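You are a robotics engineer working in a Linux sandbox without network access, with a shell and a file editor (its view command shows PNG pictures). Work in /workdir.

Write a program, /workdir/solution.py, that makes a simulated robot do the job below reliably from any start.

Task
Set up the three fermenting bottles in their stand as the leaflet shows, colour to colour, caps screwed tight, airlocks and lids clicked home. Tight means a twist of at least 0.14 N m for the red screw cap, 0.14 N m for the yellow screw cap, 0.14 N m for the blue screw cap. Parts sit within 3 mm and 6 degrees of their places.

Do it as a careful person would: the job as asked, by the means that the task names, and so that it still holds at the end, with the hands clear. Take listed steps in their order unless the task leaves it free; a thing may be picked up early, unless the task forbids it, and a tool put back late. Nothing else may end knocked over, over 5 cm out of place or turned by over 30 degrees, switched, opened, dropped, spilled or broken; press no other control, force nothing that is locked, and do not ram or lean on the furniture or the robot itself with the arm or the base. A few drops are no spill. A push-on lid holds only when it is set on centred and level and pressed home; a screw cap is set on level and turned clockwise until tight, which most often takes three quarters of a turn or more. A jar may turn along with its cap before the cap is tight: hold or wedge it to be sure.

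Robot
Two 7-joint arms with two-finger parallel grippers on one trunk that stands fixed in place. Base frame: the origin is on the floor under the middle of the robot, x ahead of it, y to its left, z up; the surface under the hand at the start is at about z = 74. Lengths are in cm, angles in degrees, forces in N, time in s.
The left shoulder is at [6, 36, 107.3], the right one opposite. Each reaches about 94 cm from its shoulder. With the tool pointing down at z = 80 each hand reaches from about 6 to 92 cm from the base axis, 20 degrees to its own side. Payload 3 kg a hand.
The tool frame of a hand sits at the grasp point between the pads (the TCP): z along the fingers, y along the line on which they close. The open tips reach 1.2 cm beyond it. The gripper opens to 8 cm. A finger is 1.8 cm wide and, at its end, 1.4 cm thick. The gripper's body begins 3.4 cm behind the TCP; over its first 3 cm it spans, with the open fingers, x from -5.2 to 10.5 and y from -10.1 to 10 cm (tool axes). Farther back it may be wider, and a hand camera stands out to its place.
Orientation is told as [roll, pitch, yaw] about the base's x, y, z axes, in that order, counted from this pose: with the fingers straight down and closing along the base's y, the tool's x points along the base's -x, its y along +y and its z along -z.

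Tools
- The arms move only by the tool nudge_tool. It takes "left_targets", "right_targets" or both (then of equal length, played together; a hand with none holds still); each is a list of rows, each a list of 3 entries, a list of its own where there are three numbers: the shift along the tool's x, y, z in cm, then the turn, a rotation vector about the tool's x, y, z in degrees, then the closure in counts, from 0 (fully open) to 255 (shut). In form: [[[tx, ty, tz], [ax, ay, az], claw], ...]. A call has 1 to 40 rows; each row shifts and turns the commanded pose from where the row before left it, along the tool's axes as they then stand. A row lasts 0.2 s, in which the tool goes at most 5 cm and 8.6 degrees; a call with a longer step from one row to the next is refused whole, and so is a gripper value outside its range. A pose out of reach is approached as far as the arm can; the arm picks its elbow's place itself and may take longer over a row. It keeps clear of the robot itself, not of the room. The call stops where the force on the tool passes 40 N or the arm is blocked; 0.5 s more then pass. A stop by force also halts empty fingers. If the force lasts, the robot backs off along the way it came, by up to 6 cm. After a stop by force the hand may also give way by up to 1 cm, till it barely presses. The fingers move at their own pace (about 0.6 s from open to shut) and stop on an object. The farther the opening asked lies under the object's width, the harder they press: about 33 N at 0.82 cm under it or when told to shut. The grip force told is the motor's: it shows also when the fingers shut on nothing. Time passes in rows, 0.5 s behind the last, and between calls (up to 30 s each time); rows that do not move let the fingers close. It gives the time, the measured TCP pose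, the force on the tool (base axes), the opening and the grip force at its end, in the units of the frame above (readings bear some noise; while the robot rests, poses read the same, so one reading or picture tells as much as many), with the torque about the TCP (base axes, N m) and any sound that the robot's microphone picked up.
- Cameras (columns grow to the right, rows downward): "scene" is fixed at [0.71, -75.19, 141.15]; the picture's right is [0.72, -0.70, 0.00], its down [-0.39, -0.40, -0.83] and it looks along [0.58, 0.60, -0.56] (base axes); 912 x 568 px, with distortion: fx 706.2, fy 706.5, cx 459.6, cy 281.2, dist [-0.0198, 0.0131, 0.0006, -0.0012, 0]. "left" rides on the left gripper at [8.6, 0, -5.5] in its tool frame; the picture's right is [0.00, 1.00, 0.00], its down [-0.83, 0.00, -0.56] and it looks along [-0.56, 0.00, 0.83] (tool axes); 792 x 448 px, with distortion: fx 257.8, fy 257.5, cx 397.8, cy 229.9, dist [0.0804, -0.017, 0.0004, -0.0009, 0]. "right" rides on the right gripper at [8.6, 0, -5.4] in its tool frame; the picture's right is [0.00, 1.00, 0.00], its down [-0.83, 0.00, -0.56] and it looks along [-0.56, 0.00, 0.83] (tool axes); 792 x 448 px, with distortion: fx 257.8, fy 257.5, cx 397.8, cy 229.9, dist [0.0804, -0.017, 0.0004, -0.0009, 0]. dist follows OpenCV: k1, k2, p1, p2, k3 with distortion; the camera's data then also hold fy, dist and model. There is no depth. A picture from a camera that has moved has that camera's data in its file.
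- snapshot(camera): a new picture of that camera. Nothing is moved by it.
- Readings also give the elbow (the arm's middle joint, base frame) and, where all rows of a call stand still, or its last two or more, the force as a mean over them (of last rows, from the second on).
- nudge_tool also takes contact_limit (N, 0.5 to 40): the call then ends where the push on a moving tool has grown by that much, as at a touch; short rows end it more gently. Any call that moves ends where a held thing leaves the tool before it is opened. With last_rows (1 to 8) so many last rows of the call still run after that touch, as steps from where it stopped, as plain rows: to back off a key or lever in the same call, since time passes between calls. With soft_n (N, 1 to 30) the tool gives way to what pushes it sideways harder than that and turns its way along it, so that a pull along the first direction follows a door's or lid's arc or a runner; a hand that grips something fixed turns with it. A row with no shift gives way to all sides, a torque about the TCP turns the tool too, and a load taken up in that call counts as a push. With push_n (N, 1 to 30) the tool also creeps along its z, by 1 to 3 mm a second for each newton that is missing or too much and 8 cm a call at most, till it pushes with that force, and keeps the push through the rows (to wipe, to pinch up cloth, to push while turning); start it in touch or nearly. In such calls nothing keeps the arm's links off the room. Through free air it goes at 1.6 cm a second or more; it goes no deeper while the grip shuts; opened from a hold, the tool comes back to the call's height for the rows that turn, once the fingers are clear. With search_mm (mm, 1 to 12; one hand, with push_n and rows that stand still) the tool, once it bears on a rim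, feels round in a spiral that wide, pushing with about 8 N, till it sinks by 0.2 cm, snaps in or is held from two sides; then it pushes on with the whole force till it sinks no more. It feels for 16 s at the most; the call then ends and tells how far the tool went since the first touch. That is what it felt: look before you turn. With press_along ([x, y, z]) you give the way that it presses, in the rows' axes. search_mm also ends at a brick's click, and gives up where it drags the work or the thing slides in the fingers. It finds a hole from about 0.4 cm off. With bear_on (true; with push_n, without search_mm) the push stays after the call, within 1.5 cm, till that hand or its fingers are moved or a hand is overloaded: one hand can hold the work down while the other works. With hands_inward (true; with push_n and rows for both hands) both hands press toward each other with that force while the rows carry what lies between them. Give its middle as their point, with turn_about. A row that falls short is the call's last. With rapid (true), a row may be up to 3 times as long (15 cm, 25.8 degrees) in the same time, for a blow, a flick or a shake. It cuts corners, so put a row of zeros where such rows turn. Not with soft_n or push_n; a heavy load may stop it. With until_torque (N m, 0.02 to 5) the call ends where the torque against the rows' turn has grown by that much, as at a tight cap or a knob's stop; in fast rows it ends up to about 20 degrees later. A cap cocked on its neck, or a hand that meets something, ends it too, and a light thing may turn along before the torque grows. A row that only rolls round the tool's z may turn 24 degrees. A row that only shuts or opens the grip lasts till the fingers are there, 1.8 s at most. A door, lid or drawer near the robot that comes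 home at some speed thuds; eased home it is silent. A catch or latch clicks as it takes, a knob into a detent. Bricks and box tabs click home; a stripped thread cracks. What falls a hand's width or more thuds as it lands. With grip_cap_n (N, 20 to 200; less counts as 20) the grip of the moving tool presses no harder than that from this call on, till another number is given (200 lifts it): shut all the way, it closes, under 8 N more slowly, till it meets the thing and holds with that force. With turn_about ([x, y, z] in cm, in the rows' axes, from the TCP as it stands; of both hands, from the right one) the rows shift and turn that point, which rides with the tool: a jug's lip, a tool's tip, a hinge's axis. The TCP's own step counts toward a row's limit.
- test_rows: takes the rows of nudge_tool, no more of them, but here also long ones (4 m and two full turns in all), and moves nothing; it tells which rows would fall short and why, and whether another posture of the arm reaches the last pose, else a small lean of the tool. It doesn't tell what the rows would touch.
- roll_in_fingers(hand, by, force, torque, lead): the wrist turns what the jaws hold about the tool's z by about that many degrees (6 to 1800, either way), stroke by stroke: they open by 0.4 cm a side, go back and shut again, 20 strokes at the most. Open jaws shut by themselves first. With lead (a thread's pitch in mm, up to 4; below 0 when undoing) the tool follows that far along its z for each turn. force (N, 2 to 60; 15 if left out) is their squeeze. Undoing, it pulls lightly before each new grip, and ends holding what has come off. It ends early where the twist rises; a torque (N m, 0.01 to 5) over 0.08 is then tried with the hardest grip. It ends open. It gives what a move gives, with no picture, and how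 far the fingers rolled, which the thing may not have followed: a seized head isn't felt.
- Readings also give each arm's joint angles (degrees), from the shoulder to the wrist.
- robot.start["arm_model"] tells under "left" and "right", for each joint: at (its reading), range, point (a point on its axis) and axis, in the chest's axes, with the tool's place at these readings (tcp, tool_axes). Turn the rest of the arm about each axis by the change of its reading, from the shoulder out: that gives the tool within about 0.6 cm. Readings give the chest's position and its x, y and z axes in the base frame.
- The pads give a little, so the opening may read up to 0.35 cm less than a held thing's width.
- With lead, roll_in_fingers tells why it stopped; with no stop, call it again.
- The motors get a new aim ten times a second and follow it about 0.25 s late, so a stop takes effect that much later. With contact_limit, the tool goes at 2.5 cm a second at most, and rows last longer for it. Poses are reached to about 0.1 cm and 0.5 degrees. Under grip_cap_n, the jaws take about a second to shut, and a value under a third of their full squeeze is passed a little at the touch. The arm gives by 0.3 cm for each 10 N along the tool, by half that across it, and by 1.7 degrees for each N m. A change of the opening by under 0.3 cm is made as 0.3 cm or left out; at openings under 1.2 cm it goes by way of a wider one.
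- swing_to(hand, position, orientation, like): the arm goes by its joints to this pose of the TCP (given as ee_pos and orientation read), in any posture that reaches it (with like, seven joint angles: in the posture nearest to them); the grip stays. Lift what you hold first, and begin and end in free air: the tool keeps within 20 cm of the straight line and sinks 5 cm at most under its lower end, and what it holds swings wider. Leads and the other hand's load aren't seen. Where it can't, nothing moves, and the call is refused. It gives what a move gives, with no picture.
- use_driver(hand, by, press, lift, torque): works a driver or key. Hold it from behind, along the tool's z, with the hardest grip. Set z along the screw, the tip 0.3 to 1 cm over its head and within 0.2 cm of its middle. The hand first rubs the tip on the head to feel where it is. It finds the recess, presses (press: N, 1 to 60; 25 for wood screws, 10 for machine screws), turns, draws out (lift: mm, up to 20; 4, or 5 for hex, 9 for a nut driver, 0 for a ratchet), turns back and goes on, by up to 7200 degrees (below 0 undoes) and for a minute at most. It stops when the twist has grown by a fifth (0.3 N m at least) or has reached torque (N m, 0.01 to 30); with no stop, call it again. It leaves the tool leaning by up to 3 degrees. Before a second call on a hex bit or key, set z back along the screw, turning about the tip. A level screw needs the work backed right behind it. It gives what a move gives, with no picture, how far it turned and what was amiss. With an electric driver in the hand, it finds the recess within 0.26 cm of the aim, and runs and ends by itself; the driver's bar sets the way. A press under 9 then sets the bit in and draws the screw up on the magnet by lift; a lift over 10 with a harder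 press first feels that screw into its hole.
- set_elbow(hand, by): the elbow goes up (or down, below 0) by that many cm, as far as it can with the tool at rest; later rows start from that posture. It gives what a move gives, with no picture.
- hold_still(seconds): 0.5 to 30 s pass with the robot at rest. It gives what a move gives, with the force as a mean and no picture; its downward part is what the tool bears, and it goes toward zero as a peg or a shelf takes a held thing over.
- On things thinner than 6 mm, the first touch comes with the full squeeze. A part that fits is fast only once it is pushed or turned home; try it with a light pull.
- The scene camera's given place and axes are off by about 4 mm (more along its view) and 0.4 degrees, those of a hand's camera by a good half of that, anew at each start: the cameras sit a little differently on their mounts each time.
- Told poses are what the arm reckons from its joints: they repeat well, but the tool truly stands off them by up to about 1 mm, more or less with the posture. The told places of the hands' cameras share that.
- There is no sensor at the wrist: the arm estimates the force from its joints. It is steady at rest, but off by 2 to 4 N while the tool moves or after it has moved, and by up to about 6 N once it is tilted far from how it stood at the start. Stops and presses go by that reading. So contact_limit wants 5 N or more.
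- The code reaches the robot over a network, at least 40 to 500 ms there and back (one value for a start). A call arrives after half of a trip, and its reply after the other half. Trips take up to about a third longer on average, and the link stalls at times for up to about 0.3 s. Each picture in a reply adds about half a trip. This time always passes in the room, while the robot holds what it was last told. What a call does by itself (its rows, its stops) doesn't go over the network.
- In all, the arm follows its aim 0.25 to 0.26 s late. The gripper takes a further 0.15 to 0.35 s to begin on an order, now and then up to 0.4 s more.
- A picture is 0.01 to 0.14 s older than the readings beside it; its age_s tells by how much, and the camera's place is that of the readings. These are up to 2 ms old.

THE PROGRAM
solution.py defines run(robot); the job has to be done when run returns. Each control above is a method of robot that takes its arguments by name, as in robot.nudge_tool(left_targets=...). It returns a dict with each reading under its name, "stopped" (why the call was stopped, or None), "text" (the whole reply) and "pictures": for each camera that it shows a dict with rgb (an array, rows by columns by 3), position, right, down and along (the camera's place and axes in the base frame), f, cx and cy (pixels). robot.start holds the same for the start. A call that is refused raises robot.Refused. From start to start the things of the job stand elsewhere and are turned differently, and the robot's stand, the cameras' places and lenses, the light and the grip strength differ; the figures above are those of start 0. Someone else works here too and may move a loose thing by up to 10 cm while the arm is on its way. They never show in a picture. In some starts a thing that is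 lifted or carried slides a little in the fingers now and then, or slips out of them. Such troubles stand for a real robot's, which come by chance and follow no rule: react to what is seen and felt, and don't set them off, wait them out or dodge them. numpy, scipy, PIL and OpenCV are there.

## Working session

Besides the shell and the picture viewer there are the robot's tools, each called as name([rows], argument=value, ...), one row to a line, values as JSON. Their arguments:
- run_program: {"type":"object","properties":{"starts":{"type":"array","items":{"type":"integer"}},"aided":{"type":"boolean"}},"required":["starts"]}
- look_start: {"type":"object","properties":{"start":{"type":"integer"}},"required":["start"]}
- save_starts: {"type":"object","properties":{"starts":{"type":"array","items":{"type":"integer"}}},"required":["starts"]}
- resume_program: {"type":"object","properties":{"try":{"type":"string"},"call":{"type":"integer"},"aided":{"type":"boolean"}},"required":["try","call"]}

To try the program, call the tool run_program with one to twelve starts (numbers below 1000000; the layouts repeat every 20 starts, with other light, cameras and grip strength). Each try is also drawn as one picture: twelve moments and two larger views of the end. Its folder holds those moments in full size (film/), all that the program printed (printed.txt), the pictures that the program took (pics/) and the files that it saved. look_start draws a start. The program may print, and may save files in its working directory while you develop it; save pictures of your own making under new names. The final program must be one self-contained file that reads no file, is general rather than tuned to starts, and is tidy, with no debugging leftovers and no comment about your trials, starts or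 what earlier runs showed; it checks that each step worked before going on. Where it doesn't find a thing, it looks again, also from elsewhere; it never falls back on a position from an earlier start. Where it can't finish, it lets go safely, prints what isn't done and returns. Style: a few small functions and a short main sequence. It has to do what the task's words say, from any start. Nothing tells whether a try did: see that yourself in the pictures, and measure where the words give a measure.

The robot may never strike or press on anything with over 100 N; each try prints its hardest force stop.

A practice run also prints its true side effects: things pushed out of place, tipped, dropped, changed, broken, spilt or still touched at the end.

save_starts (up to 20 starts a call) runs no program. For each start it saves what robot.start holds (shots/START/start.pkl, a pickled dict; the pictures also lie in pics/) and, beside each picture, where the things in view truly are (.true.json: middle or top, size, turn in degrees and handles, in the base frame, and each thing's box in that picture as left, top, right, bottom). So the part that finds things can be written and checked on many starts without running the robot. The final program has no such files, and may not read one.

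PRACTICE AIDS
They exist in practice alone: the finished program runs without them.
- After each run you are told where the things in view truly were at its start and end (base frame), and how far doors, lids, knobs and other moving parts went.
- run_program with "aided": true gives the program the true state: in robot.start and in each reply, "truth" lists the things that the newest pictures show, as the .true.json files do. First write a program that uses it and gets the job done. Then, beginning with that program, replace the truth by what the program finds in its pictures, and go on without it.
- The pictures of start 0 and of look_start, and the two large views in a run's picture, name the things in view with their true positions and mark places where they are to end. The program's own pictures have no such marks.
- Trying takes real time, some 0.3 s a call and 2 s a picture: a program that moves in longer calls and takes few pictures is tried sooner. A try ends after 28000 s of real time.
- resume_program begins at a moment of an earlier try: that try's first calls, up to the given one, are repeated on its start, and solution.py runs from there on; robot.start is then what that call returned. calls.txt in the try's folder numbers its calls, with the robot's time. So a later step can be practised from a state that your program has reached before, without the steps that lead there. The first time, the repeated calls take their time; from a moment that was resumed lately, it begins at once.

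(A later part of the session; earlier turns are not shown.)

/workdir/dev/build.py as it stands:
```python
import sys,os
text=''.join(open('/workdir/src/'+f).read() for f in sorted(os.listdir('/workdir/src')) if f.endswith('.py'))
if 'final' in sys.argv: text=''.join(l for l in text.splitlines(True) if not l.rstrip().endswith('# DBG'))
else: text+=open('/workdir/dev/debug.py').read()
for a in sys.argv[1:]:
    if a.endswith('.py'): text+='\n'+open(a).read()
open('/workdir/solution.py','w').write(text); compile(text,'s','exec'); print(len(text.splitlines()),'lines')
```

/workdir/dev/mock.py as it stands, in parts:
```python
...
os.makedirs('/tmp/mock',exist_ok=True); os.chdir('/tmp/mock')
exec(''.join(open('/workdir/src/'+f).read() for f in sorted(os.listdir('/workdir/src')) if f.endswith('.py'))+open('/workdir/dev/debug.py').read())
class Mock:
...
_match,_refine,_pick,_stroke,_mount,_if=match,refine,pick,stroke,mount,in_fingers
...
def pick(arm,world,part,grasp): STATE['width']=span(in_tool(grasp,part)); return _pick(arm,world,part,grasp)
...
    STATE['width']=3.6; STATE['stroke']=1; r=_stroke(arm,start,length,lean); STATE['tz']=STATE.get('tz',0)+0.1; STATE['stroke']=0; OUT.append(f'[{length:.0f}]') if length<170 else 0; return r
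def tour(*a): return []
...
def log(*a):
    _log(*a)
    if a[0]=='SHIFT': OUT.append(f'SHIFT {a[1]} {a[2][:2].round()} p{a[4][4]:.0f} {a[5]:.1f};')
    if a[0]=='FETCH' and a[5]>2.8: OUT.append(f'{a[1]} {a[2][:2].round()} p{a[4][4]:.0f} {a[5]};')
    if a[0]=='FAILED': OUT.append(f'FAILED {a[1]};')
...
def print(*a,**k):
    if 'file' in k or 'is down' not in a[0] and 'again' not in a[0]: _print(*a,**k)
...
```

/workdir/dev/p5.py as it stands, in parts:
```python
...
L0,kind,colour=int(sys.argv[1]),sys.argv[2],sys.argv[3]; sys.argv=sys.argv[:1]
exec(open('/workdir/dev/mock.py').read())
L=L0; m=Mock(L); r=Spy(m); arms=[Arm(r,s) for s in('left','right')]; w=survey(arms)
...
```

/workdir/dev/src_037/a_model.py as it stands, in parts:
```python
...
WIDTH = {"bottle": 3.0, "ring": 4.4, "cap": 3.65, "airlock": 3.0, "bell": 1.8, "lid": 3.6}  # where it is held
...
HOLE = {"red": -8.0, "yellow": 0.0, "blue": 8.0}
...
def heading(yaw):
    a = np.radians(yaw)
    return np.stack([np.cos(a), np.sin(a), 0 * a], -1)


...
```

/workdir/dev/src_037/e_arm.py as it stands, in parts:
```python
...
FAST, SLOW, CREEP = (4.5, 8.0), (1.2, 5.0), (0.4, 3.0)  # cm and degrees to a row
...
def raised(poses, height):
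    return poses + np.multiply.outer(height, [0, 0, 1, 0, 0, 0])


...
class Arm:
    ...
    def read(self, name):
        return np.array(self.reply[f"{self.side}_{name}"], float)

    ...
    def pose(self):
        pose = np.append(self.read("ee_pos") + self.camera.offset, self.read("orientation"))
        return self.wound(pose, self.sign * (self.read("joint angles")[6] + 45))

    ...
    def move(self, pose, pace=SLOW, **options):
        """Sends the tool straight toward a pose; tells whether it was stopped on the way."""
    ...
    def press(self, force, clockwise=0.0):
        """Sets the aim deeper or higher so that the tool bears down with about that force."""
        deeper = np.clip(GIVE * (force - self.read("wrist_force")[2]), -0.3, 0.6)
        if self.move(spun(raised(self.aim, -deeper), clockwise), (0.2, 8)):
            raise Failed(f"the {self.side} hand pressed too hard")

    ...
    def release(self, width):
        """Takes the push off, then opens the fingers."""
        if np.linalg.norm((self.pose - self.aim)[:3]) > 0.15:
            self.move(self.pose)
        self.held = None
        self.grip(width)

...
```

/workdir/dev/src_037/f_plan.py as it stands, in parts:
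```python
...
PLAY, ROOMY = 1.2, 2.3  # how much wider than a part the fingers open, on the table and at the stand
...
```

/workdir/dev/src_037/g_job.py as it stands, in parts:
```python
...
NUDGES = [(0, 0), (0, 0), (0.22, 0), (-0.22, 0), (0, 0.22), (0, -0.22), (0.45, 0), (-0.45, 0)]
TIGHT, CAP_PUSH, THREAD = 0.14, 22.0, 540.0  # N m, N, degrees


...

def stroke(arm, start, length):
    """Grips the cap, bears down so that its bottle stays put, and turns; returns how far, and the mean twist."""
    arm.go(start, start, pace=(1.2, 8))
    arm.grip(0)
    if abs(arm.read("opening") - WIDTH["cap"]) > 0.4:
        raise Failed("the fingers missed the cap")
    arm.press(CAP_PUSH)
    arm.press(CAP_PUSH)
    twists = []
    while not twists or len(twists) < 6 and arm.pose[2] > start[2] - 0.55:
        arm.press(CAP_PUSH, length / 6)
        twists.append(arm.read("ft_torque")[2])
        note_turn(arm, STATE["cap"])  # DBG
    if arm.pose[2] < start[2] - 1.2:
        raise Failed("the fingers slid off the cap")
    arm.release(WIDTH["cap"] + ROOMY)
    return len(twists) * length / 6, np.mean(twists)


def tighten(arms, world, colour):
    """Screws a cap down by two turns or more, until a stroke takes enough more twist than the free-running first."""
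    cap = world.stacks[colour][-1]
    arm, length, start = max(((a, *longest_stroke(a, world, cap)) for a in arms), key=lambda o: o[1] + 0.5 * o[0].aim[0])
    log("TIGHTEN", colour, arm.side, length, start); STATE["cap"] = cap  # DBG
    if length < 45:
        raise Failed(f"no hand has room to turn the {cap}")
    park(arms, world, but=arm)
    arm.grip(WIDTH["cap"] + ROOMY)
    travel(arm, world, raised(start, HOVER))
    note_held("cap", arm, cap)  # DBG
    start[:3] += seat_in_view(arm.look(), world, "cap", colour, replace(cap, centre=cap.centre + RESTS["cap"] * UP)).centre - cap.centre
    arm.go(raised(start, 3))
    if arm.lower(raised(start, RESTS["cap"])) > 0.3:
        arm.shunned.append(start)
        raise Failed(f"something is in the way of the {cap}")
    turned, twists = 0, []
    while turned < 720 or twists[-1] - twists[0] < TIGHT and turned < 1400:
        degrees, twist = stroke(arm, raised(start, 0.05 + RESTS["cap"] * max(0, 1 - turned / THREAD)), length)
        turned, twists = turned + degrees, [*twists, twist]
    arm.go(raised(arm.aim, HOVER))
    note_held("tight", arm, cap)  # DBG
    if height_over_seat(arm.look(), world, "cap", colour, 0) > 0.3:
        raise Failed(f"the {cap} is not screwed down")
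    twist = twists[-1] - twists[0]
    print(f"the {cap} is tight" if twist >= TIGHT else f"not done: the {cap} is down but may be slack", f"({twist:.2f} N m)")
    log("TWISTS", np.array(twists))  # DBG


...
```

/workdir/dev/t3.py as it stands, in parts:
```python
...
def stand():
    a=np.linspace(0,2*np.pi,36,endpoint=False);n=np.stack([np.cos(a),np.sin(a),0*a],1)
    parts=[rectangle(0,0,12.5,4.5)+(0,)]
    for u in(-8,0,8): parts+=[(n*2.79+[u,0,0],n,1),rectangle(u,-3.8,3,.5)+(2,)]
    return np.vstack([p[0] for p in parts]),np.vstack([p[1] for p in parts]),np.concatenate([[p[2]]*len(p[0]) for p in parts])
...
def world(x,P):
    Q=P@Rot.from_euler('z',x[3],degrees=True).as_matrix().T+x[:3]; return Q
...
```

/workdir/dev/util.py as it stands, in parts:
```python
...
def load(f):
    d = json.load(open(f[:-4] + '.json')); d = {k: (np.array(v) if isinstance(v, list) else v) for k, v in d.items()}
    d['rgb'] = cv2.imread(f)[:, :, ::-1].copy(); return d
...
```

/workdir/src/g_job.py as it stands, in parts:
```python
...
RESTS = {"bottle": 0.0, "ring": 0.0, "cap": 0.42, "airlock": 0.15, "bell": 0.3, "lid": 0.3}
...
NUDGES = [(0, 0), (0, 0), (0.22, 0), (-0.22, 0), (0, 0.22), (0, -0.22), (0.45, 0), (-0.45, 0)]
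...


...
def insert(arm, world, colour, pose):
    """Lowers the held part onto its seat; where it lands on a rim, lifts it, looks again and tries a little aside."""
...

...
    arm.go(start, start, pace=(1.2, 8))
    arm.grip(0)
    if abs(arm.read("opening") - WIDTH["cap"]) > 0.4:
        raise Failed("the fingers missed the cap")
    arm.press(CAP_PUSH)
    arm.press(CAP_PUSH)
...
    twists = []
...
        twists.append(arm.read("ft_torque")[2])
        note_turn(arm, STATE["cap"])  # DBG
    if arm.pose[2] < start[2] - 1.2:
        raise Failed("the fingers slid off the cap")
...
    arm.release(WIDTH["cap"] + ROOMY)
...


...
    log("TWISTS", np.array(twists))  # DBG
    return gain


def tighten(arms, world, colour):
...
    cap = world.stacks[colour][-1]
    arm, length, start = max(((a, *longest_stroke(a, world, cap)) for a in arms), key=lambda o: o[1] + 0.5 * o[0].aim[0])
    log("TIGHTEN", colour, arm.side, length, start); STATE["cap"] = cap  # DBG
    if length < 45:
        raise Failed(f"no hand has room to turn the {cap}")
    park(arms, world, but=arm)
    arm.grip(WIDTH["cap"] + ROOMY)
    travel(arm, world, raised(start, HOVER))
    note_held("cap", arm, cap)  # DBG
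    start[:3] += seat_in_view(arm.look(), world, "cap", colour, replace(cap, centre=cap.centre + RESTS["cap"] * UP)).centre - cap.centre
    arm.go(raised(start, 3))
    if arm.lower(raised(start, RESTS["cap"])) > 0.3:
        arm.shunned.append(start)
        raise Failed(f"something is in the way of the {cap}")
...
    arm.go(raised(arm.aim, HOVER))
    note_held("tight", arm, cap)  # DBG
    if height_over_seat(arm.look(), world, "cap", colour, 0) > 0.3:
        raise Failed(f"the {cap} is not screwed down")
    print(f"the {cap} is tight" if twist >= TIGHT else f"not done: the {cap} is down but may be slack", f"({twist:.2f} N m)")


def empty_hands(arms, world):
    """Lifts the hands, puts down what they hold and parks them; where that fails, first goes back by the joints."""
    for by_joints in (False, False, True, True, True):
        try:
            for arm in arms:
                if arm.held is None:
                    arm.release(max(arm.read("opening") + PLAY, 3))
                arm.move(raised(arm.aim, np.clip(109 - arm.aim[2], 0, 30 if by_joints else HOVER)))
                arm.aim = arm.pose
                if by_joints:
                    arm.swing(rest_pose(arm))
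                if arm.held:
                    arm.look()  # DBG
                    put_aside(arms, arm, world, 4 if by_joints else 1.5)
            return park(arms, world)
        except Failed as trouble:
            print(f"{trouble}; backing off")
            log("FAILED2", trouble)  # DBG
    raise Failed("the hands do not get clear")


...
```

resume_program(try="038_start915", call=272, aided=true)

```text
start 915: the program ran to its end; ended at 730 s after 231 calls; force stops 0; side effects: none; picture: runs/042_start915/film.png
truly, at the start (base frame, cm): bottle stand middle [57.3, -11.7, 75.5], turned -86.0 degrees; red brew bottle middle [75.3, 19.6, 80.3], turned -98.0 degrees; red neck ring middle [55.2, 16.4, 74.5], turned -58.0 degrees; airlock bell middle [60.1, -34.2, 75.5], turned 51.0 degrees; yellow brew bottle middle [67.9, 28.7, 80.3], turned 151.0 degrees; yellow neck ring middle [44.1, 29.9, 74.5], turned -179.0 degrees; airlock bell middle [47.5, -41.9, 75.5], turned 77.0 degrees; blue brew bottle middle [52.3, 7.8, 80.3], turned -96.0 degrees; blue neck ring middle [44.7, 11.4, 74.5], turned -65.0 degrees; airlock bell middle [76.5, -46.1, 75.5], turned -42.0 degrees; red screw cap middle [58.1, 29.4, 75.1], turned 104.0 degrees; red airlock middle [54.9, -47.9, 75.5], turned -160.0 degrees; red vented lid middle [67.7, -11.6, 75.0], turned 174.0 degrees; yellow screw cap middle [77.5, 28.2, 75.1], turned 89.0 degrees; yellow airlock middle [74.2, -37.6, 75.5], turned 114.0 degrees; yellow vented lid middle [67.5, -30.6, 75.0], turned -146.0 degrees
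truly, at the end (base frame, cm): bottle stand middle [57.3, -11.8, 75.5], turned -86.0 degrees; red brew bottle middle [56.8, -3.9, 81.3], turned -127.0 degrees; red neck ring middle [56.8, -3.9, 85.2], turned -89.0 degrees; airlock bell middle [60.1, -34.2, 75.5], turned 51.0 degrees; yellow brew bottle middle [57.4, -11.8, 81.3], turned -92.0 degrees; yellow neck ring middle [57.4, -11.7, 85.2], turned -71.0 degrees; airlock bell middle [47.5, -41.9, 75.5], turned 77.0 degrees; blue brew bottle middle [57.9, -19.9, 81.3], turned -136.0 degrees; blue neck ring middle [57.9, -19.9, 85.2], turned -96.0 degrees; airlock bell middle [76.5, -46.1, 75.5], turned -42.0 degrees; red screw cap middle [58.1, 29.4, 75.1], turned 104.0 degrees; red airlock middle [54.9, -47.9, 75.5], turned -160.0 degrees; red vented lid middle [64.1, 12.1, 75.0], turned 124.0 degrees; yellow screw cap middle [57.4, -11.8, 87.4], turned 26.0 degrees; yellow airlock middle [74.2, -37.6, 75.5], turned 114.0 degrees; yellow vented lid middle [67.5, -30.6, 75.0], turned -146.0 degrees
left [ 57.11 -11.76  87.68   0.1    0.    49.8 ]
stroke 0 lean 0 20 twist, give, push, side force, moved [-0.057, 0.209, 21.755, -2.681, 0.174] sank 0.3
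     [('bottle stand', [57.3, -11.7, 75.5], -86.0, 0), ('yellow brew bottle', [57.3, -11.8, 81.3], 107.0, 0), ('yellow screw cap', [57.3, -11.9, 87.6], 129.0, 0)] 
stroke 1 lean 0 20 twist, give, push, side force, moved [-0.08, 0.138, 21.915, -0.795, 0.154] sank 0.3
     [('bottle stand', [57.3, -11.7, 75.5], -86.0, 0), ('yellow brew bottle', [57.3, -11.8, 81.3], 90.0, 0), ('yellow screw cap', [57.3, -11.8, 87.3], -152.0, 0)] 
stroke 2 lean 0 20 twist, give, push, side force, moved [0.13, 0.303, 22.12, -1.77, 0.048] sank 0.11
     [('bottle stand', [57.3, -11.7, 75.5], -86.0, 0), ('yellow brew bottle', [57.2, -11.8, 81.3], 176.0, 0), ('yellow screw cap', [57.1, -11.8, 87.4], -66.0, 0)] 
stroke 3 lean 0.3 20 twist, give, push, side force, moved [0.172, 0.365, 21.86, -4.603, 0.258] sank 0.19
     [('bottle stand', [57.3, -11.7, 75.5], -86.0, 0), ('yellow brew bottle', [57.3, -11.9, 81.3], -92.0, 1), ('yellow screw cap', [57.2, -11.9, 87.4], 26.0, 1)] 
stroke 4 lean 0.5 20 twist, give, push, side force, moved [0.209, 0.429, 21.78, -6.531, 0.427] sank 0.18
     [('bottle stand', [57.3, -11.8, 75.5], -86.0, 0), ('yellow brew bottle', [57.3, -11.9, 81.3], -2.0, 1), ('yellow screw cap', [57.3, -12.0, 87.4], 117.0, 1)] 
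stroke 5 lean 0.7 20 twist, give, push, side force, moved [0.239, 0.482, 21.975, -7.369, 0.536] sank 0.19
     [('bottle stand', [57.3, -11.8, 75.5], -86.0, 0), ('yellow brew bottle', [57.3, -11.9, 81.3], 89.0, 1), ('yellow screw cap', [57.3, -12.0, 87.4], -153.0, 1)] 
stroke 6 lean 0.9 20 twist, give, push, side force, moved [0.226, 0.438, 21.925, -8.12, 0.825] sank 0.09
     [('bottle stand', [57.3, -11.8, 75.5], -86.0, 0), ('yellow brew bottle', [57.3, -12.1, 81.4], 178.0, 2), ('yellow screw cap', [57.3, -12.3, 87.4], -63.0, 2)] 
stroke 7 lean 1.1 20 twist, give, push, side force, moved [0.244, 0.476, 22.135, -8.006, 1.042] sank 0.05
     [('bottle stand', [57.3, -11.8, 75.5], -86.0, 0), ('yellow brew bottle', [57.5, -12.3, 81.5], -92.0, 5), ('yellow screw cap', [57.6, -12.9, 87.5], 27.0, 5)]
```

```bash
cd /workdir && grep -n "class Stand" -A22 src/*.py | cut -c1-170 && cat dev/ed.py && python - <<'E'
import sys; sys.path.insert(0,'/workdir/dev')
from ed import sub
f='/workdir/src/g_job.py'
t=open(f).read()
def rep(old,new):
    global t
    assert t.count(old)==1,old
    t=t.replace(old,new)
rep('''TIGHT, CAP_PUSH, THREAD = 0.14, 22.0, 540.0  # N m, N, degrees
''','''TIGHT, CAP_PUSH, WEDGE = 0.14, 22.0, 0.45  # N m, N, cm that a bottle is leant over to wedge it in its hole
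THREAD, NOTCH = 540, 15  # degrees of a cap's thread, and from one reading of the twist to the next
''')
rep('''def stroke(arm, start, length):
    """Grips the cap, bears down so that its bottle stays put, and turns; returns how far, and the mean twist."""
''','''def stroke(arm, start, length, lean):
    """Grips the cap, bears down and leans so that its bottle stays put, and turns; returns the twist at each notch."""
''')
rep('''    twists = []
    while not twists or len(twists) < 6 and arm.pose[2] > start[2] - 0.55:
        arm.press(CAP_PUSH, length / 6)
''','''    arm.move(arm.aim + lean, CREEP)
    twists = []
    while not twists or len(twists) < length // NOTCH and arm.pose[2] > start[2] - 0.55:
        arm.press(CAP_PUSH, NOTCH)
''')
rep('''    arm.release(WIDTH["cap"] + ROOMY)
    return len(twists) * length / 6, np.mean(twists)


def tighten(arms, world, colour):
    """Screws a cap down by two turns or more, until a stroke takes enough more twist than the free-running first."""
''','''    arm.move(arm.aim - lean, CREEP)
    arm.release(WIDTH["cap"] + ROOMY)
    return twists


def screw_down(arm, start, length, inward):
    """Turns a cap past its thread's end, and on with its bottle wedged while the twist is scant; returns the twist."""
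    twists, gain = [], None
    while gain is None or gain < 1.5 * TIGHT and len(twists) * NOTCH < 2.5 * THREAD:
        height = 0.05 + RESTS["cap"] * max(0, 1 - len(twists) * NOTCH / THREAD)
        twists += stroke(arm, raised(start, height), length, np.append(WEDGE * inward * (gain is not None), [0, 0, 0]))
        if len(twists) >= THREAD // NOTCH + 16:
            gain = np.mean(twists[-16:]) - np.mean(twists[:THREAD // NOTCH - 4])  # over what it took while it ran freely
            log("GAIN", len(twists), round(gain, 3))  # DBG
    log("TWISTS", np.array(twists))  # DBG
    return gain


def tighten(arms, world, colour):
    """Screws a cap down with the hand that has most room for it, and checks its twist and its height."""
''')
rep('''    turned, twists = 0, []
    while turned < 720 or twists[-1] - twists[0] < TIGHT and turned < 1400:
        degrees, twist = stroke(arm, raised(start, 0.05 + RESTS["cap"] * max(0, 1 - turned / THREAD)), length)
        turned, twists = turned + degrees, [*twists, twist]
''','''    twist = screw_down(arm, start, length, heading(world.stand.yaw + 180 * (HOLE[colour] > 0)))
''')
rep('''    twist = twists[-1] - twists[0]
''','')
rep('''    log("TWISTS", np.array(twists))  # DBG


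def empty_hands''','''

def empty_hands''')
open(f,'w').write(t)
m=open('/workdir/dev/mock.py').read()
m=m.replace("def stroke(arm,start,length):","def stroke(arm,start,length,lean):").replace("_stroke(arm,start,length)","_stroke(arm,start,length,lean)")
open('/workdir/dev/mock.py','w').write(m)
E
diff dev/src_037/g_job.py src/g_job.py; export OMP_NUM_THREADS=1; python dev/build.py && ls /tmp/v0.pkl && python dev/mock.py 0 13
```

```text
src/c_fit.py:118:class Stand:
src/c_fit.py-119-    """The middle of the stand's top, and the heading from the red hole to the blue one."""
src/c_fit.py-120-    top: np.ndarray
src/c_fit.py-121-    yaw: float
src/c_fit.py-122-    score: float = 0.0
src/c_fit.py-123-
src/c_fit.py-124-    def at(self, along, aside=0.0):
src/c_fit.py-125-        return self.top + np.multiply.outer(along, heading(self.yaw)) + np.multiply.outer(aside, heading(self.yaw + 90))
src/c_fit.py-126-
src/c_fit.py-127-    def border(self, along, aside, length, width, lift=0.0):
src/c_fit.py-128-        corners = self.at(along + length / 2 * np.array([-1, 1, 1, -1]), aside + width / 2 * np.array([-1, -1, 1, 1]))
src/c_fit.py-129-        return [line(a + lift * UP, b + lift * UP, 0.5) for a, b in zip(corners, np.roll(corners, 1, 0))]
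src/c_fit.py-130-
src/c_fit.py-131-    def block(self, size):
src/c_fit.py-132-        """Points all through a block of that size under this top."""
src/c_fit.py-133-        along, aside = grid(*(np.linspace(-s / 2, s / 2, int(s / 0.6) + 1) for s in size[:2])).reshape(-1, 2).T
src/c_fit.py-134-        return np.vstack([self.at(along, aside) - depth * UP for depth in (0, size[2] / 2)])
src/c_fit.py-135-
src/c_fit.py-136-    def refined(self, views, spread, reaches, hiders=()):
src/c_fit.py-137-        curves = self.border(0, 0, *STAND_SIZE[:2])
src/c_fit.py-138-        for along in HOLE.values():
src/c_fit.py-139-            curves += [circle(self.at(along), UP, HOLE_RADIUS, 0.5), *self.border(along, STRIP_ASIDE, 6, 1, 0.05)]
src/c_fit.py-140-        edges = [visible_edges(v, curves, hiders) for v in views]
def sub(f, old, new, count=1):
    p='/workdir/src/'+f.removesuffix('.py')+'.py'; s=open(p).read()
    assert s.count(old)>=1, (f, old)
    assert count!=1 or s.count(old)==1, (f, old, s.count(old))
    open(p,'w').write(s.replace(old,new))
def between(f, a, b, new):
    p='/workdir/src/'+f.removesuffix('.py')+'.py'; s=open(p).read()
    i=s.index(a); j=s.index(b,i+1) if b else len(s)
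    open(p,'w').write(s[:i]+new+s[j:])
164c164,165
< TIGHT, CAP_PUSH, THREAD = 0.14, 22.0, 540.0  # N m, N, degrees
---
> TIGHT, CAP_PUSH, WEDGE = 0.14, 22.0, 0.45  # N m, N, cm that a bottle is leant over to wedge it in its hole
> THREAD, NOTCH = 540, 15  # degrees of a cap's thread, and from one reading of the twist to the next
353,354c354,355
< def stroke(arm, start, length):
<     """Grips the cap, bears down so that its bottle stays put, and turns; returns how far, and the mean twist."""
---
> def stroke(arm, start, length, lean):
>     """Grips the cap, bears down and leans so that its bottle stays put, and turns; returns the twist at each notch."""
360a362
>     arm.move(arm.aim + lean, CREEP)
362,363c364,365
<     while not twists or len(twists) < 6 and arm.pose[2] > start[2] - 0.55:
<         arm.press(CAP_PUSH, length / 6)
---
>     while not twists or len(twists) < length // NOTCH and arm.pose[2] > start[2] - 0.55:
>         arm.press(CAP_PUSH, NOTCH)
367a370
>     arm.move(arm.aim - lean, CREEP)
369c372,385
<     return len(twists) * length / 6, np.mean(twists)
---
>     return twists
> 
> 
> def screw_down(arm, start, length, inward):
>     """Turns a cap past its thread's end, and on with its bottle wedged while the twist is scant; returns the twist."""
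>     twists, gain = [], None
>     while gain is None or gain < 1.5 * TIGHT and len(twists) * NOTCH < 2.5 * THREAD:
>         height = 0.05 + RESTS["cap"] * max(0, 1 - len(twists) * NOTCH / THREAD)
>         twists += stroke(arm, raised(start, height), length, np.append(WEDGE * inward * (gain is not None), [0, 0, 0]))
>         if len(twists) >= THREAD // NOTCH + 16:
>             gain = np.mean(twists[-16:]) - np.mean(twists[:THREAD // NOTCH - 4])  # over what it took while it ran freely
>             log("GAIN", len(twists), round(gain, 3))  # DBG
>     log("TWISTS", np.array(twists))  # DBG
>     return gain
373c389
<     """Screws a cap down by two turns or more, until a stroke takes enough more twist than the free-running first."""
---
>     """Screws a cap down with the hand that has most room for it, and checks its twist and its height."""
388,391c404
<     turned, twists = 0, []
<     while turned < 720 or twists[-1] - twists[0] < TIGHT and turned < 1400:
<         degrees, twist = stroke(arm, raised(start, 0.05 + RESTS["cap"] * max(0, 1 - turned / THREAD)), length)
<         turned, twists = turned + degrees, [*twists, twist]
---
>     twist = screw_down(arm, start, length, heading(world.stand.yaw + 180 * (HOLE[colour] > 0)))
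396d408
<     twist = twists[-1] - twists[0]
398d409
<     log("TWISTS", np.array(twists))  # DBG
1564 lines
/tmp/v0.pkl
the yellow cap is tight (0.26 N m)
the red cap is tight (0.26 N m)
the blue cap is tight (0.26 N m)
0 time 1296 calls 664 tests 117 pics 63 cpu 43 SHIFT yellow ring [87. 23.] p46 2.7; SHIFT yellow airlock [ 57. -32.] p20 0.5; SHIFT red airlock [ 60. -55.] p12 0.3; blue airlock [ 85. -45.] p20 3.47;
the yellow cap is tight (0.26 N m)
the red cap is tight (0.26 N m)
the blue cap is tight (0.26 N m)
13 time 1235 calls 641 tests 109 pics 62 cpu 41 blue cap [76. 22.] p46 3.2; SHIFT red airlock [ 58. -43.] p46 6.2; SHIFT blue airlock [ 72. -33.] p-12 1.5;
```

```bash
cd /workdir && grep -o "[a-z]* cap is.*N m)" runs/03[78]*/printed.txt | sed 's/runs.//; s/.printed.txt:/ /' | awk '{k=$1; v=$(NF-2); a[k]=a[k]" "v} END{for(k in a) print k,a[k]}' | sort; python dev/build.py
```

```text
037_start600  (0.20 (0.14 (0.17
037_start621  (0.34 (0.42 (0.23
037_start642  (0.21 (0.22 (0.17
037_start663  (0.18 (0.37
037_start684  (0.24 (0.16 (0.25
037_start705  (0.35 (0.21 (0.25
037_start726  (0.24 (0.21 (0.24
037_start747  (0.25 (0.34 (0.37
037_start768  (0.28 (0.28 (0.30
037_start789  (0.17 (0.25 (0.17
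038_start810  (0.20 (0.22 (0.31
038_start831  (0.20 (0.23 (0.23
038_start852  (0.15 (0.21 (0.37
038_start873  (0.15 (0.28 (0.21
038_start894  (0.15 (0.26 (0.29
038_start915  (0.10 (0.19 (0.23
038_start936  (0.29 (0.22 (0.20
038_start957  (0.21 (0.14 (0.19
038_start978  (0.25 (0.23 (0.24
038_start999  (0.16 (0.15 (0.25
1564 lines
```

run_program(starts=[915,600,999], aided=true)

```text
start 915: the program ran to its end; ended at 1519 s after 1000 calls; force stops 0; side effects: none; picture: runs/043_start915/film.png
truly, at the start (base frame, cm): bottle stand middle [57.3, -11.7, 75.5], turned -86.0 degrees; red brew bottle middle [75.3, 19.6, 80.3], turned -98.0 degrees; red neck ring middle [55.2, 16.4, 74.5], turned -58.0 degrees; airlock bell middle [60.1, -34.2, 75.5], turned 51.0 degrees; yellow brew bottle middle [67.9, 28.7, 80.3], turned 151.0 degrees; yellow neck ring middle [44.1, 29.9, 74.5], turned -179.0 degrees; airlock bell middle [47.5, -41.9, 75.5], turned 77.0 degrees; blue brew bottle middle [52.3, 7.8, 80.3], turned -96.0 degrees; blue neck ring middle [44.7, 11.4, 74.5], turned -65.0 degrees; airlock bell middle [76.5, -46.1, 75.5], turned -42.0 degrees; red screw cap middle [58.1, 29.4, 75.1], turned 104.0 degrees; red airlock middle [54.9, -47.9, 75.5], turned -160.0 degrees; red vented lid middle [67.7, -11.6, 75.0], turned 174.0 degrees; yellow screw cap middle [77.5, 28.2, 75.1], turned 89.0 degrees; yellow airlock middle [74.2, -37.6, 75.5], turned 114.0 degrees; yellow vented lid middle [67.5, -30.6, 75.0], turned -146.0 degrees
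truly, at the end (base frame, cm): bottle stand middle [57.3, -11.8, 75.5], turned -86.0 degrees; red brew bottle middle [56.7, -3.9, 81.3], turned -73.0 degrees; red neck ring middle [56.7, -3.9, 85.2], turned -23.0 degrees; yellow brew bottle middle [57.3, -11.8, 81.3], turned -160.0 degrees; yellow neck ring middle [57.3, -11.8, 85.2], turned -151.0 degrees; blue brew bottle middle [57.8, -19.7, 81.3], turned 48.0 degrees; blue neck ring middle [57.8, -19.7, 85.2], turned 88.0 degrees; airlock bell middle [57.2, -11.7, 91.6], turned -9.0 degrees; red screw cap middle [56.7, -3.9, 87.4], turned -121.0 degrees; red airlock middle [56.7, -3.9, 89.8], turned 72.0 degrees; red vented lid middle [56.7, -3.9, 92.6], turned -154.0 degrees; yellow screw cap middle [57.3, -11.8, 87.4], turned -50.0 degrees; yellow airlock middle [57.3, -11.8, 89.8], turned -26.0 degrees; yellow vented lid middle [57.3, -11.8, 92.6], turned -47.0 degrees; blue screw cap middle [57.8, -19.7, 87.4], turned 171.0 degrees; blue airlock middle [57.8, -19.7, 89.8], turned -58.0 degrees
the red lid is not where it was; looking again
the yellow cap is tight (0.23 N m)
the red cap is tight (0.24 N m)
the blue cap is tight (0.29 N m)

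start 600: the program ran to its end; ended at 1593 s after 994 calls; force stops 0; side effects: none; picture: runs/043_start600/film.png
truly, at the start (base frame, cm): bottle stand middle [66.2, 0.9, 75.5], turned -70.0 degrees; red brew bottle middle [44.9, 14.0, 80.3], turned 51.0 degrees; red neck ring middle [47.0, 23.5, 74.5], turned 170.0 degrees; airlock bell middle [72.8, -16.5, 75.5], turned -71.0 degrees; yellow brew bottle middle [71.7, 24.7, 80.3], turned -84.0 degrees; yellow neck ring middle [87.0, 22.8, 74.5], turned 130.0 degrees; airlock bell middle [53.2, -8.2, 75.5], turned 114.0 degrees; blue brew bottle middle [80.4, 36.4, 80.3], turned 73.0 degrees; blue neck ring middle [62.5, 34.3, 74.5], turned -2.0 degrees; airlock bell middle [76.1, -55.4, 75.5], turned -166.0 degrees; red screw cap middle [57.9, 22.5, 75.1], turned -71.0 degrees; red airlock middle [60.1, -54.8, 75.5], turned -18.0 degrees; red vented lid middle [50.5, -43.3, 75.0], turned 80.0 degrees; yellow screw cap middle [48.0, -2.6, 75.1], turned -46.0 degrees; yellow airlock middle [57.4, -32.2, 75.5], turned -10.0 degrees; yellow vented lid middle [80.2, -37.4, 75.0], turned -150.0 degrees
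truly, at the end (base frame, cm): bottle stand middle [66.4, 0.8, 75.5], turned -71.0 degrees; red brew bottle middle [63.8, 8.4, 81.3], turned -129.0 degrees; red neck ring middle [63.9, 8.4, 85.2], turned -20.0 degrees; yellow brew bottle middle [66.4, 0.7, 81.3], turned 43.0 degrees; yellow neck ring middle [66.4, 0.7, 85.2], turned -5.0 degrees; airlock bell middle [63.8, 8.4, 91.6], turned 134.0 degrees; blue brew bottle middle [69.1, -6.7, 81.3], turned 100.0 degrees; blue neck ring middle [69.0, -6.7, 85.2], turned -21.0 degrees; airlock bell middle [66.4, 0.8, 91.6], turned -75.0 degrees; red screw cap middle [63.8, 8.4, 87.4], turned -92.0 degrees; red airlock middle [63.8, 8.4, 89.8], turned 95.0 degrees; red vented lid middle [63.8, 8.4, 92.6], turned -160.0 degrees; yellow screw cap middle [66.4, 0.7, 87.4], turned -77.0 degrees; yellow airlock middle [66.4, 0.7, 89.8], turned -149.0 degrees; yellow vented lid middle [66.4, 0.7, 92.6], turned -61.0 degrees; blue screw cap middle [69.1, -6.7, 87.4], turned 138.0 degrees
the yellow cap is tight (0.30 N m)
the red cap is tight (0.27 N m)
the blue cap is tight (0.23 N m)
the yellow airlock is not where it was; looking again

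start 999: the program ran to its end; ended at 1768 s after 934 calls; force stops 0; side effects: none; picture: runs/043_start999/film.png
truly, at the start (base frame, cm): bottle stand middle [50.4, -4.4, 75.5], turned -178.0 degrees; red brew bottle middle [52.1, 16.7, 80.3], turned -106.0 degrees; red neck ring middle [35.2, 22.8, 74.5], turned 114.0 degrees; airlock bell middle [52.6, -16.3, 75.5], turned 127.0 degrees; yellow brew bottle middle [65.8, 19.7, 80.3], turned -144.0 degrees; yellow neck ring middle [62.1, 8.7, 74.5], turned -136.0 degrees; airlock bell middle [43.9, -21.9, 75.5], turned -141.0 degrees; blue brew bottle middle [43.4, 22.2, 80.3], turned 77.0 degrees; blue neck ring middle [50.9, 28.1, 74.5], turned 9.0 degrees; airlock bell middle [60.2, -32.2, 75.5], turned -127.0 degrees; red screw cap middle [74.2, 11.9, 75.1], turned 133.0 degrees; red airlock middle [57.6, -22.6, 75.5], turned -3.0 degrees; red vented lid middle [49.6, -28.4, 75.0], turned 72.0 degrees; yellow screw cap middle [45.5, 8.6, 75.1], turned 133.0 degrees; yellow airlock middle [53.5, -38.0, 75.5], turned -63.0 degrees; yellow vented lid middle [46.6, -45.0, 75.0], turned -71.0 degrees
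truly, at the end (base frame, cm): bottle stand middle [50.5, -4.5, 75.5], turned -178.0 degrees; red brew bottle middle [58.6, -4.2, 81.3], turned -76.0 degrees; red neck ring middle [58.6, -4.1, 85.2], turned 109.0 degrees; yellow brew bottle middle [50.5, -4.5, 81.3], turned 0.0 degrees; yellow neck ring middle [50.5, -4.5, 85.2], turned -31.0 degrees; airlock bell middle [50.4, -4.5, 91.6], turned -128.0 degrees; blue brew bottle middle [42.5, -4.7, 81.3], turned 96.0 degrees; blue neck ring middle [42.5, -4.7, 85.2], turned -13.0 degrees; red screw cap middle [58.6, -4.2, 87.4], turned -37.0 degrees; red airlock middle [58.6, -4.2, 89.8], turned 80.0 degrees; red vented lid middle [58.6, -4.2, 92.6], turned 102.0 degrees; yellow screw cap middle [50.5, -4.5, 87.4], turned 116.0 degrees; yellow airlock middle [50.5, -4.5, 89.8], turned -80.0 degrees; yellow vented lid middle [50.5, -4.5, 92.6], turned -22.0 degrees; blue screw cap middle [42.5, -4.7, 87.4], turned 172.0 degrees; blue airlock middle [42.5, -4.7, 89.8], turned -100.0 degrees
the yellow cap is tight (0.25 N m)
the red cap is tight (0.24 N m)
the blue cap is tight (0.23 N m)
the white bell is not where it was; looking again
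```

```bash
cd /workdir && for d in runs/043*; do echo $d; grep -h "^TIGHTEN\|^GAIN" $d/log.txt; done; python - <<'E'
import glob,re,numpy as np
# true turn of cap against bottle, tilt, and readings per stroke
for d in sorted(glob.glob('/workdir/runs/043*')):
    t=open(d+'/log.txt').read()
    for m in re.finditer(r'TWISTS \[(.*?)\]',t,re.S):
        v=np.array(m.group(1).split(),float)
        print(d[-3:],len(v),'free',v[:32].mean().round(3),'sd',v[:32].std().round(3),'after',[v[i:i+9].mean().round(2) for i in range(36,len(v),9)])
E
grep -h "^TIGHT \|^SITS.*cap" runs/043*/log.txt | cut -c1-200
```

```text
runs/043_start600
TIGHTEN yellow left 290.0 [66.22  0.95 87.8   0.    0.   70.  ]
GAIN 57 0.193
GAIN 76 0.301
TIGHTEN red left 280.0 [63.52  8.21 87.8   0.    0.   70.  ]
GAIN 54 0.178
GAIN 72 0.273
TIGHTEN blue left 280.0 [68.84 -6.71 87.8   0.    0.   60.  ]
GAIN 54 0.235
runs/043_start915
TIGHTEN yellow left 280.0 [ 57.14 -11.76  87.8    0.     0.    50.  ]
GAIN 54 0.229
TIGHTEN red left 290.0 [56.54 -3.86 87.8   0.    0.   60.  ]
GAIN 57 0.236
TIGHTEN blue left 280.0 [ 57.69 -19.78  87.8    0.     0.    50.  ]
GAIN 54 0.198
GAIN 72 0.29
runs/043_start999
TIGHTEN yellow right 280.0 [ 50.41  -4.35  87.8    0.     0.   220.  ]
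GAIN 54 0.207
GAIN 72 0.245
TIGHTEN red left 280.0 [58.34 -4.2  87.8   0.    0.   60.  ]
GAIN 54 0.245
TIGHTEN blue left 280.0 [42.46 -4.53 87.8   0.    0.   50.  ]
GAIN 54 0.232
600 76 free 0.119 sd 0.089 after [np.float64(0.36), np.float64(0.31), np.float64(0.42), np.float64(0.42), np.float64(0.35)]
600 72 free 0.142 sd 0.099 after [np.float64(0.33), np.float64(0.35), np.float64(0.39), np.float64(0.43)]
600 54 free 0.188 sd 0.081 after [np.float64(0.43), np.float64(0.43)]
915 54 free -0.101 sd 0.094 after [np.float64(0.17), np.float64(0.1)]
915 57 free -0.106 sd 0.091 after [np.float64(0.18), np.float64(0.13), np.float64(0.03)]
915 72 free -0.125 sd 0.087 after [np.float64(0.11), np.float64(0.03), np.float64(0.16), np.float64(0.17)]
999 72 free 0.14 sd 0.054 after [np.float64(0.4), np.float64(0.32), np.float64(0.4), np.float64(0.37)]
999 54 free 0.223 sd 0.055 after [np.float64(0.47), np.float64(0.47)]
999 54 free 0.194 sd 0.049 after [np.float64(0.42), np.float64(0.43)]
SITS yellow cap 0.95 0.68 [ 0.02  0.   -0.05] true-est [-0.    0.06  0.4 ] tilt 0 yaw -44.0
TIGHT   seat true-est [ 0.08 -0.15  0.  ] tilt 0 yaw -77.0
SITS yellow cap 0.94 0.74 [-0.    0.   -0.02] true-est [ 0.1  -0.01  0.  ] tilt 0 yaw -77.0
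SITS red cap 0.88 0.71 [-0.02 -0.02 -0.13] true-est [0.07 0.06 0.29] tilt 0 yaw -111.0
TIGHT   seat true-est [0.28 0.19 0.  ] tilt 0 yaw -92.0
SITS red cap 0.95 0.76 [-0.    0.   -0.03] true-est [ 0.15 -0.01  0.05] tilt 0 yaw -92.0
SITS blue cap 0.85 0.74 [-0.03  0.02 -0.03] ?
TIGHT   seat ?
SITS blue cap 0.9 0.73 [ 0.05  0.04 -0.03] ?
SITS yellow cap 0.9 0.69 [ 0.04 -0.01 -0.07] true-est [ 0.1  -0.05  0.42] tilt 0 yaw 40.0
TIGHT   seat true-est [ 0.06 -0.04  0.  ] tilt 0 yaw -52.0
SITS yellow cap 0.97 0.71 [ 0.02  0.01 -0.02] true-est [ 0.1   0.06 -0.02] tilt 0 yaw -52.0
SITS red cap 0.89 0.64 [ 0.02  0.   -0.09] true-est [0.08 0.06 0.36] tilt 0 yaw 4.0
TIGHT   seat true-est [ 0.06 -0.04  0.  ] tilt 0 yaw -121.0
SITS red cap 0.93 0.72 [0.04 0.02 0.03] true-est [ 0.12 -0.01  0.05] tilt 0 yaw -121.0
SITS blue cap 0.81 0.73 [-0.    0.02 -0.06] ?
TIGHT   seat ?
SITS blue cap 0.96 0.71 [0.03 0.03 0.  ] ?
SITS yellow cap 0.89 0.7 [-0.02 -0.   -0.02] true-est [-0.02 -0.16  0.43] tilt 0 yaw 120.0
TIGHT   seat true-est [-0.11 -0.15  0.  ] tilt 0 yaw 117.0
SITS yellow cap 0.96 0.7 [0.02 0.01 0.  ] true-est [ 0.01 -0.11  0.07] tilt 0 yaw 117.0
SITS red cap 0.86 0.76 [-0.03 -0.03 -0.06] true-est [ 0.03 -0.13  0.4 ] tilt 0 yaw 53.0
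TIGHT   seat true-est [ 0.26 -0.    0.  ] tilt 0 yaw -36.0
SITS red cap 0.93 0.72 [ 0.06  0.03 -0.04] true-est [ 0.13 -0.1   0.11] tilt 0 yaw -36.0
SITS blue cap 0.92 0.72 [ 0.03  0.01 -0.02] ?
TIGHT   seat ?
SITS blue cap 0.93 0.73 [0.04 0.01 0.05] ?
```

```bash
cd /workdir && ls runs/037_start600 runs/037_start600/film && grep -h "seat true-est" runs/043_start600/log.txt | cut -c1-160 | head -70; python - <<'E'
import pickle,numpy as np
for s in ('600','915','999'):
    d=pickle.load(open(f'/workdir/runs/043_start{s}/data.pkl','rb')); last=None
    for k in d['kept']:
        for t in k['truth']:
            if t['name']=='bottle stand' and (t['centre'],t['yaw'])!=last:
                last=(t['centre'],t['yaw']); print(s,k['n'],k['tag'] and (k['tag'][0],k['tag'][1] and (k['tag'][1]['kind'],k['tag'][1]['colour'])),last)
E
```

```text
runs/037_start600:
calls.txt
film
film.png
pics
printed.txt
solution.py

runs/037_start600/film:
00_0s.png
01_34s.png
02_82s.png
03_147s.png
04_214s.png
05_309s.png
06_488s.png
07_673s.png
08_833s.png
09_980s.png
10_1206s.png
11_1384s.png
HOVER yellow bottle true-est [0.04 0.11 0.04] tilt 0 yaw -104.0 seat true-est [0.02 0.18 4.  ] tilt 0 yaw -104.0
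IN yellow bottle true-est [0.03 0.13 0.  ] tilt 0 yaw -104.0 seat true-est [0.02 0.08 0.  ] tilt 0 yaw -104.0
AFTER   seat true-est [0.02 0.08 0.  ] tilt 0 yaw -104.0
HOVER red bottle true-est [-0.09 -0.09  0.03] tilt 0 yaw 32.0 seat true-est [-0.06 -0.04  4.1 ] tilt 0 yaw 32.0
IN red bottle true-est [ 0.02 -0.02 -0.13] tilt 1 yaw 32.0 seat true-est [ 0.04 -0.04  0.  ] tilt 1 yaw 32.0
AFTER   seat true-est [-0.06 -0.04  0.  ] tilt 0 yaw 32.0
HOVER blue bottle true-est [0.   0.09 0.  ] tilt 0 yaw 13.0 seat true-est [-0.11  0.01  4.1 ] tilt 0 yaw 13.0
IN blue bottle true-est [0.07 0.1  0.05] tilt 0 yaw 13.0 seat true-est [-0.01  0.01  0.  ] tilt 0 yaw 13.0
AFTER   seat true-est [-0.01  0.11  0.  ] tilt 0 yaw 13.0
HOVER yellow ring true-est [ 0.07  0.19 -0.02] tilt 0 yaw -149.0 seat true-est [0.12 0.18 4.9 ] tilt 0 yaw -149.0
IN yellow ring true-est [-0.01  0.17  0.04] tilt 0 yaw -149.0 seat true-est [0.02 0.08 0.  ] tilt 0 yaw -149.0
AFTER   seat true-est [0.02 0.08 0.  ] tilt 0 yaw -149.0
HOVER red ring true-est [-0.11  0.    0.01] tilt 0 yaw 140.0 seat true-est [-0.06 -0.04  4.9 ] tilt 0 yaw 140.0
IN red ring true-est [ 0.03 -0.04  0.  ] tilt 0 yaw 140.0 seat true-est [ 0.04 -0.04  0.  ] tilt 0 yaw 140.0
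AFTER   seat true-est [ 0.04 -0.04  0.  ] tilt 0 yaw 140.0
HOVER blue ring true-est [ 0.19  0.23 -0.04] tilt 0 yaw -112.0 seat true-est [0.09 0.21 4.9 ] tilt 0 yaw -112.0
IN blue ring true-est [0.01 0.05 0.04] tilt 0 yaw -112.0 seat true-est [-0.01  0.01  0.  ] tilt 0 yaw -112.0
AFTER   seat true-est [-0.01  0.11  0.  ] tilt 0 yaw -111.0
HOVER yellow cap true-est [0.08 0.1  0.04] tilt 0 yaw -45.0 seat true-est [0.12 0.04 3.5 ] tilt 0 yaw -45.0
IN yellow cap true-est [ 0.02 -0.02 -0.08] tilt 1 yaw -44.0 seat true-est [0.12 0.04 0.4 ] tilt 1 yaw -44.0
AFTER   seat true-est [0.02 0.14 0.4 ] tilt 0 yaw -44.0
CAP   seat true-est [-0.02  0.05  0.4 ] tilt 0 yaw -44.0
TIGHT   seat true-est [ 0.08 -0.15  0.  ] tilt 0 yaw -77.0
HOVER red cap true-est [0.09 0.14 0.03] tilt 0 yaw -111.0 seat true-est [0.1  0.14 3.5 ] tilt 0 yaw -111.0
IN red cap true-est [ 0.01  0.1  -0.03] tilt 0 yaw -111.0 seat true-est [ 0.1  -0.16  0.4 ] tilt 0 yaw -111.0
AFTER   seat true-est [ 0.1  -0.16  0.4 ] tilt 0 yaw -111.0
CAP   seat true-est [0.08 0.09 0.4 ] tilt 0 yaw -111.0
TIGHT   seat true-est [0.28 0.19 0.  ] tilt 0 yaw -92.0
HOVER yellow airlock true-est [ 0.13  0.15 -0.12] tilt 0 yaw -149.0 seat true-est [0.1  0.08 3.7 ] tilt 0 yaw -149.0
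IN yellow airlock true-est [-0.01 -0.08 -0.05] tilt 0 yaw -149.0 seat true-est [ 0.2  -0.12  0.  ] tilt 0 yaw -149.0
AFTER   seat true-est [ 0.2  -0.12  0.  ] tilt 0 yaw -149.0
HOVER red airlock true-est [ 0.    0.2  -0.06] tilt 1 yaw 95.0 seat true-est [0.05 0.18 3.7 ] tilt 1 yaw 95.0
IN red airlock true-est [ 0.03 -0.1  -0.05] tilt 0 yaw 95.0 seat true-est [ 0.15 -0.12  0.  ] tilt 0 yaw 95.0
AFTER   seat true-est [ 0.15 -0.02  0.  ] tilt 0 yaw 95.0
HOVER white bell true-est [-0.17  0.05  0.03] tilt 0 yaw -76.0 seat true-est [-0.13  0.    5.1 ] tilt 0 yaw -76.0
IN white bell true-est [ 0.01  0.08 -0.04] tilt 3 yaw -75.0 seat true-est [-0.03  0.    0.1 ] tilt 3 yaw -75.0
AFTER   seat true-est [-0.03  0.    0.  ] tilt 0 yaw -75.0
HOVER white bell true-est [ 0.1  -0.   -0.01] tilt 0 yaw 134.0 seat true-est [ 0.13 -0.04  4.9 ] tilt 0 yaw 134.0
IN white bell true-est [0.02 0.06 0.01] tilt 0 yaw 134.0 seat true-est [ 0.13 -0.14  0.4 ] tilt 0 yaw 134.0
AFTER   seat true-est [ 0.03 -0.04  0.  ] tilt 0 yaw 134.0
HOVER white bell true-est [-0.02  0.04  0.  ] tilt 1 yaw 29.0 seat true-est [0.03 0.03 5.  ] tilt 1 yaw 29.0
IN white bell true-est [ 0.05 -0.01  0.  ] tilt 0 yaw 29.0 seat true-est [ 0.13 -0.07  0.4 ] tilt 0 yaw 29.0
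AFTER   seat true-est [ 0.03 -0.27  0.  ] tilt 0 yaw 33.0
HOVER yellow lid true-est [-0.1   0.    0.06] tilt 0 yaw -60.0 seat true-est [-0.16  0.13  3.7 ] tilt 0 yaw -60.0
IN yellow lid true-est [ 0.01 -0.06  0.04] tilt 1 yaw -61.0 seat true-est [ 0.04  0.03 -0.1 ] tilt 1 yaw -61.0
AFTER   seat true-est [ 0.04 -0.07  0.  ] tilt 0 yaw -61.0
HOVER red lid true-est [-0.16  0.05  0.09] tilt 0 yaw -160.0 seat true-est [-0.12  0.03  3.9 ] tilt 0 yaw -160.0
IN red lid true-est [ 0.1  -0.15  0.12] tilt 0 yaw -160.0 seat true-est [ 0.08  0.13 -0.1 ] tilt 0 yaw -160.0
AFTER   seat true-est [-0.02  0.13  0.  ] tilt 0 yaw -160.0
600 7 None ([66.2, 0.9, 75.5], -70.0)
600 387 ('tight', ('cap', 'yellow')) ([66.3, 0.9, 75.5], -70.0)
600 526 ('tight', ('cap', 'red')) ([66.3, 0.8, 75.5], -71.0)
600 641 ('tight', ('cap', 'blue')) ([66.4, 0.8, 75.5], -71.0)
915 7 None ([57.3, -11.7, 75.5], -86.0)
915 513 ('tight', ('cap', 'red')) ([57.3, -11.8, 75.5], -86.0)
999 7 None ([50.4, -4.4, 75.5], -178.0)
999 480 ('tight', ('cap', 'red')) ([50.5, -4.4, 75.5], -179.0)
999 602 ('tight', ('cap', 'blue')) ([50.5, -4.5, 75.5], -178.0)
999 671 ('after', ('airlock', 'red')) ([50.5, -4.5, 75.5], -179.0)
999 898 ('after', ('lid', 'red')) ([50.5, -4.5, 75.5], -178.0)
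```

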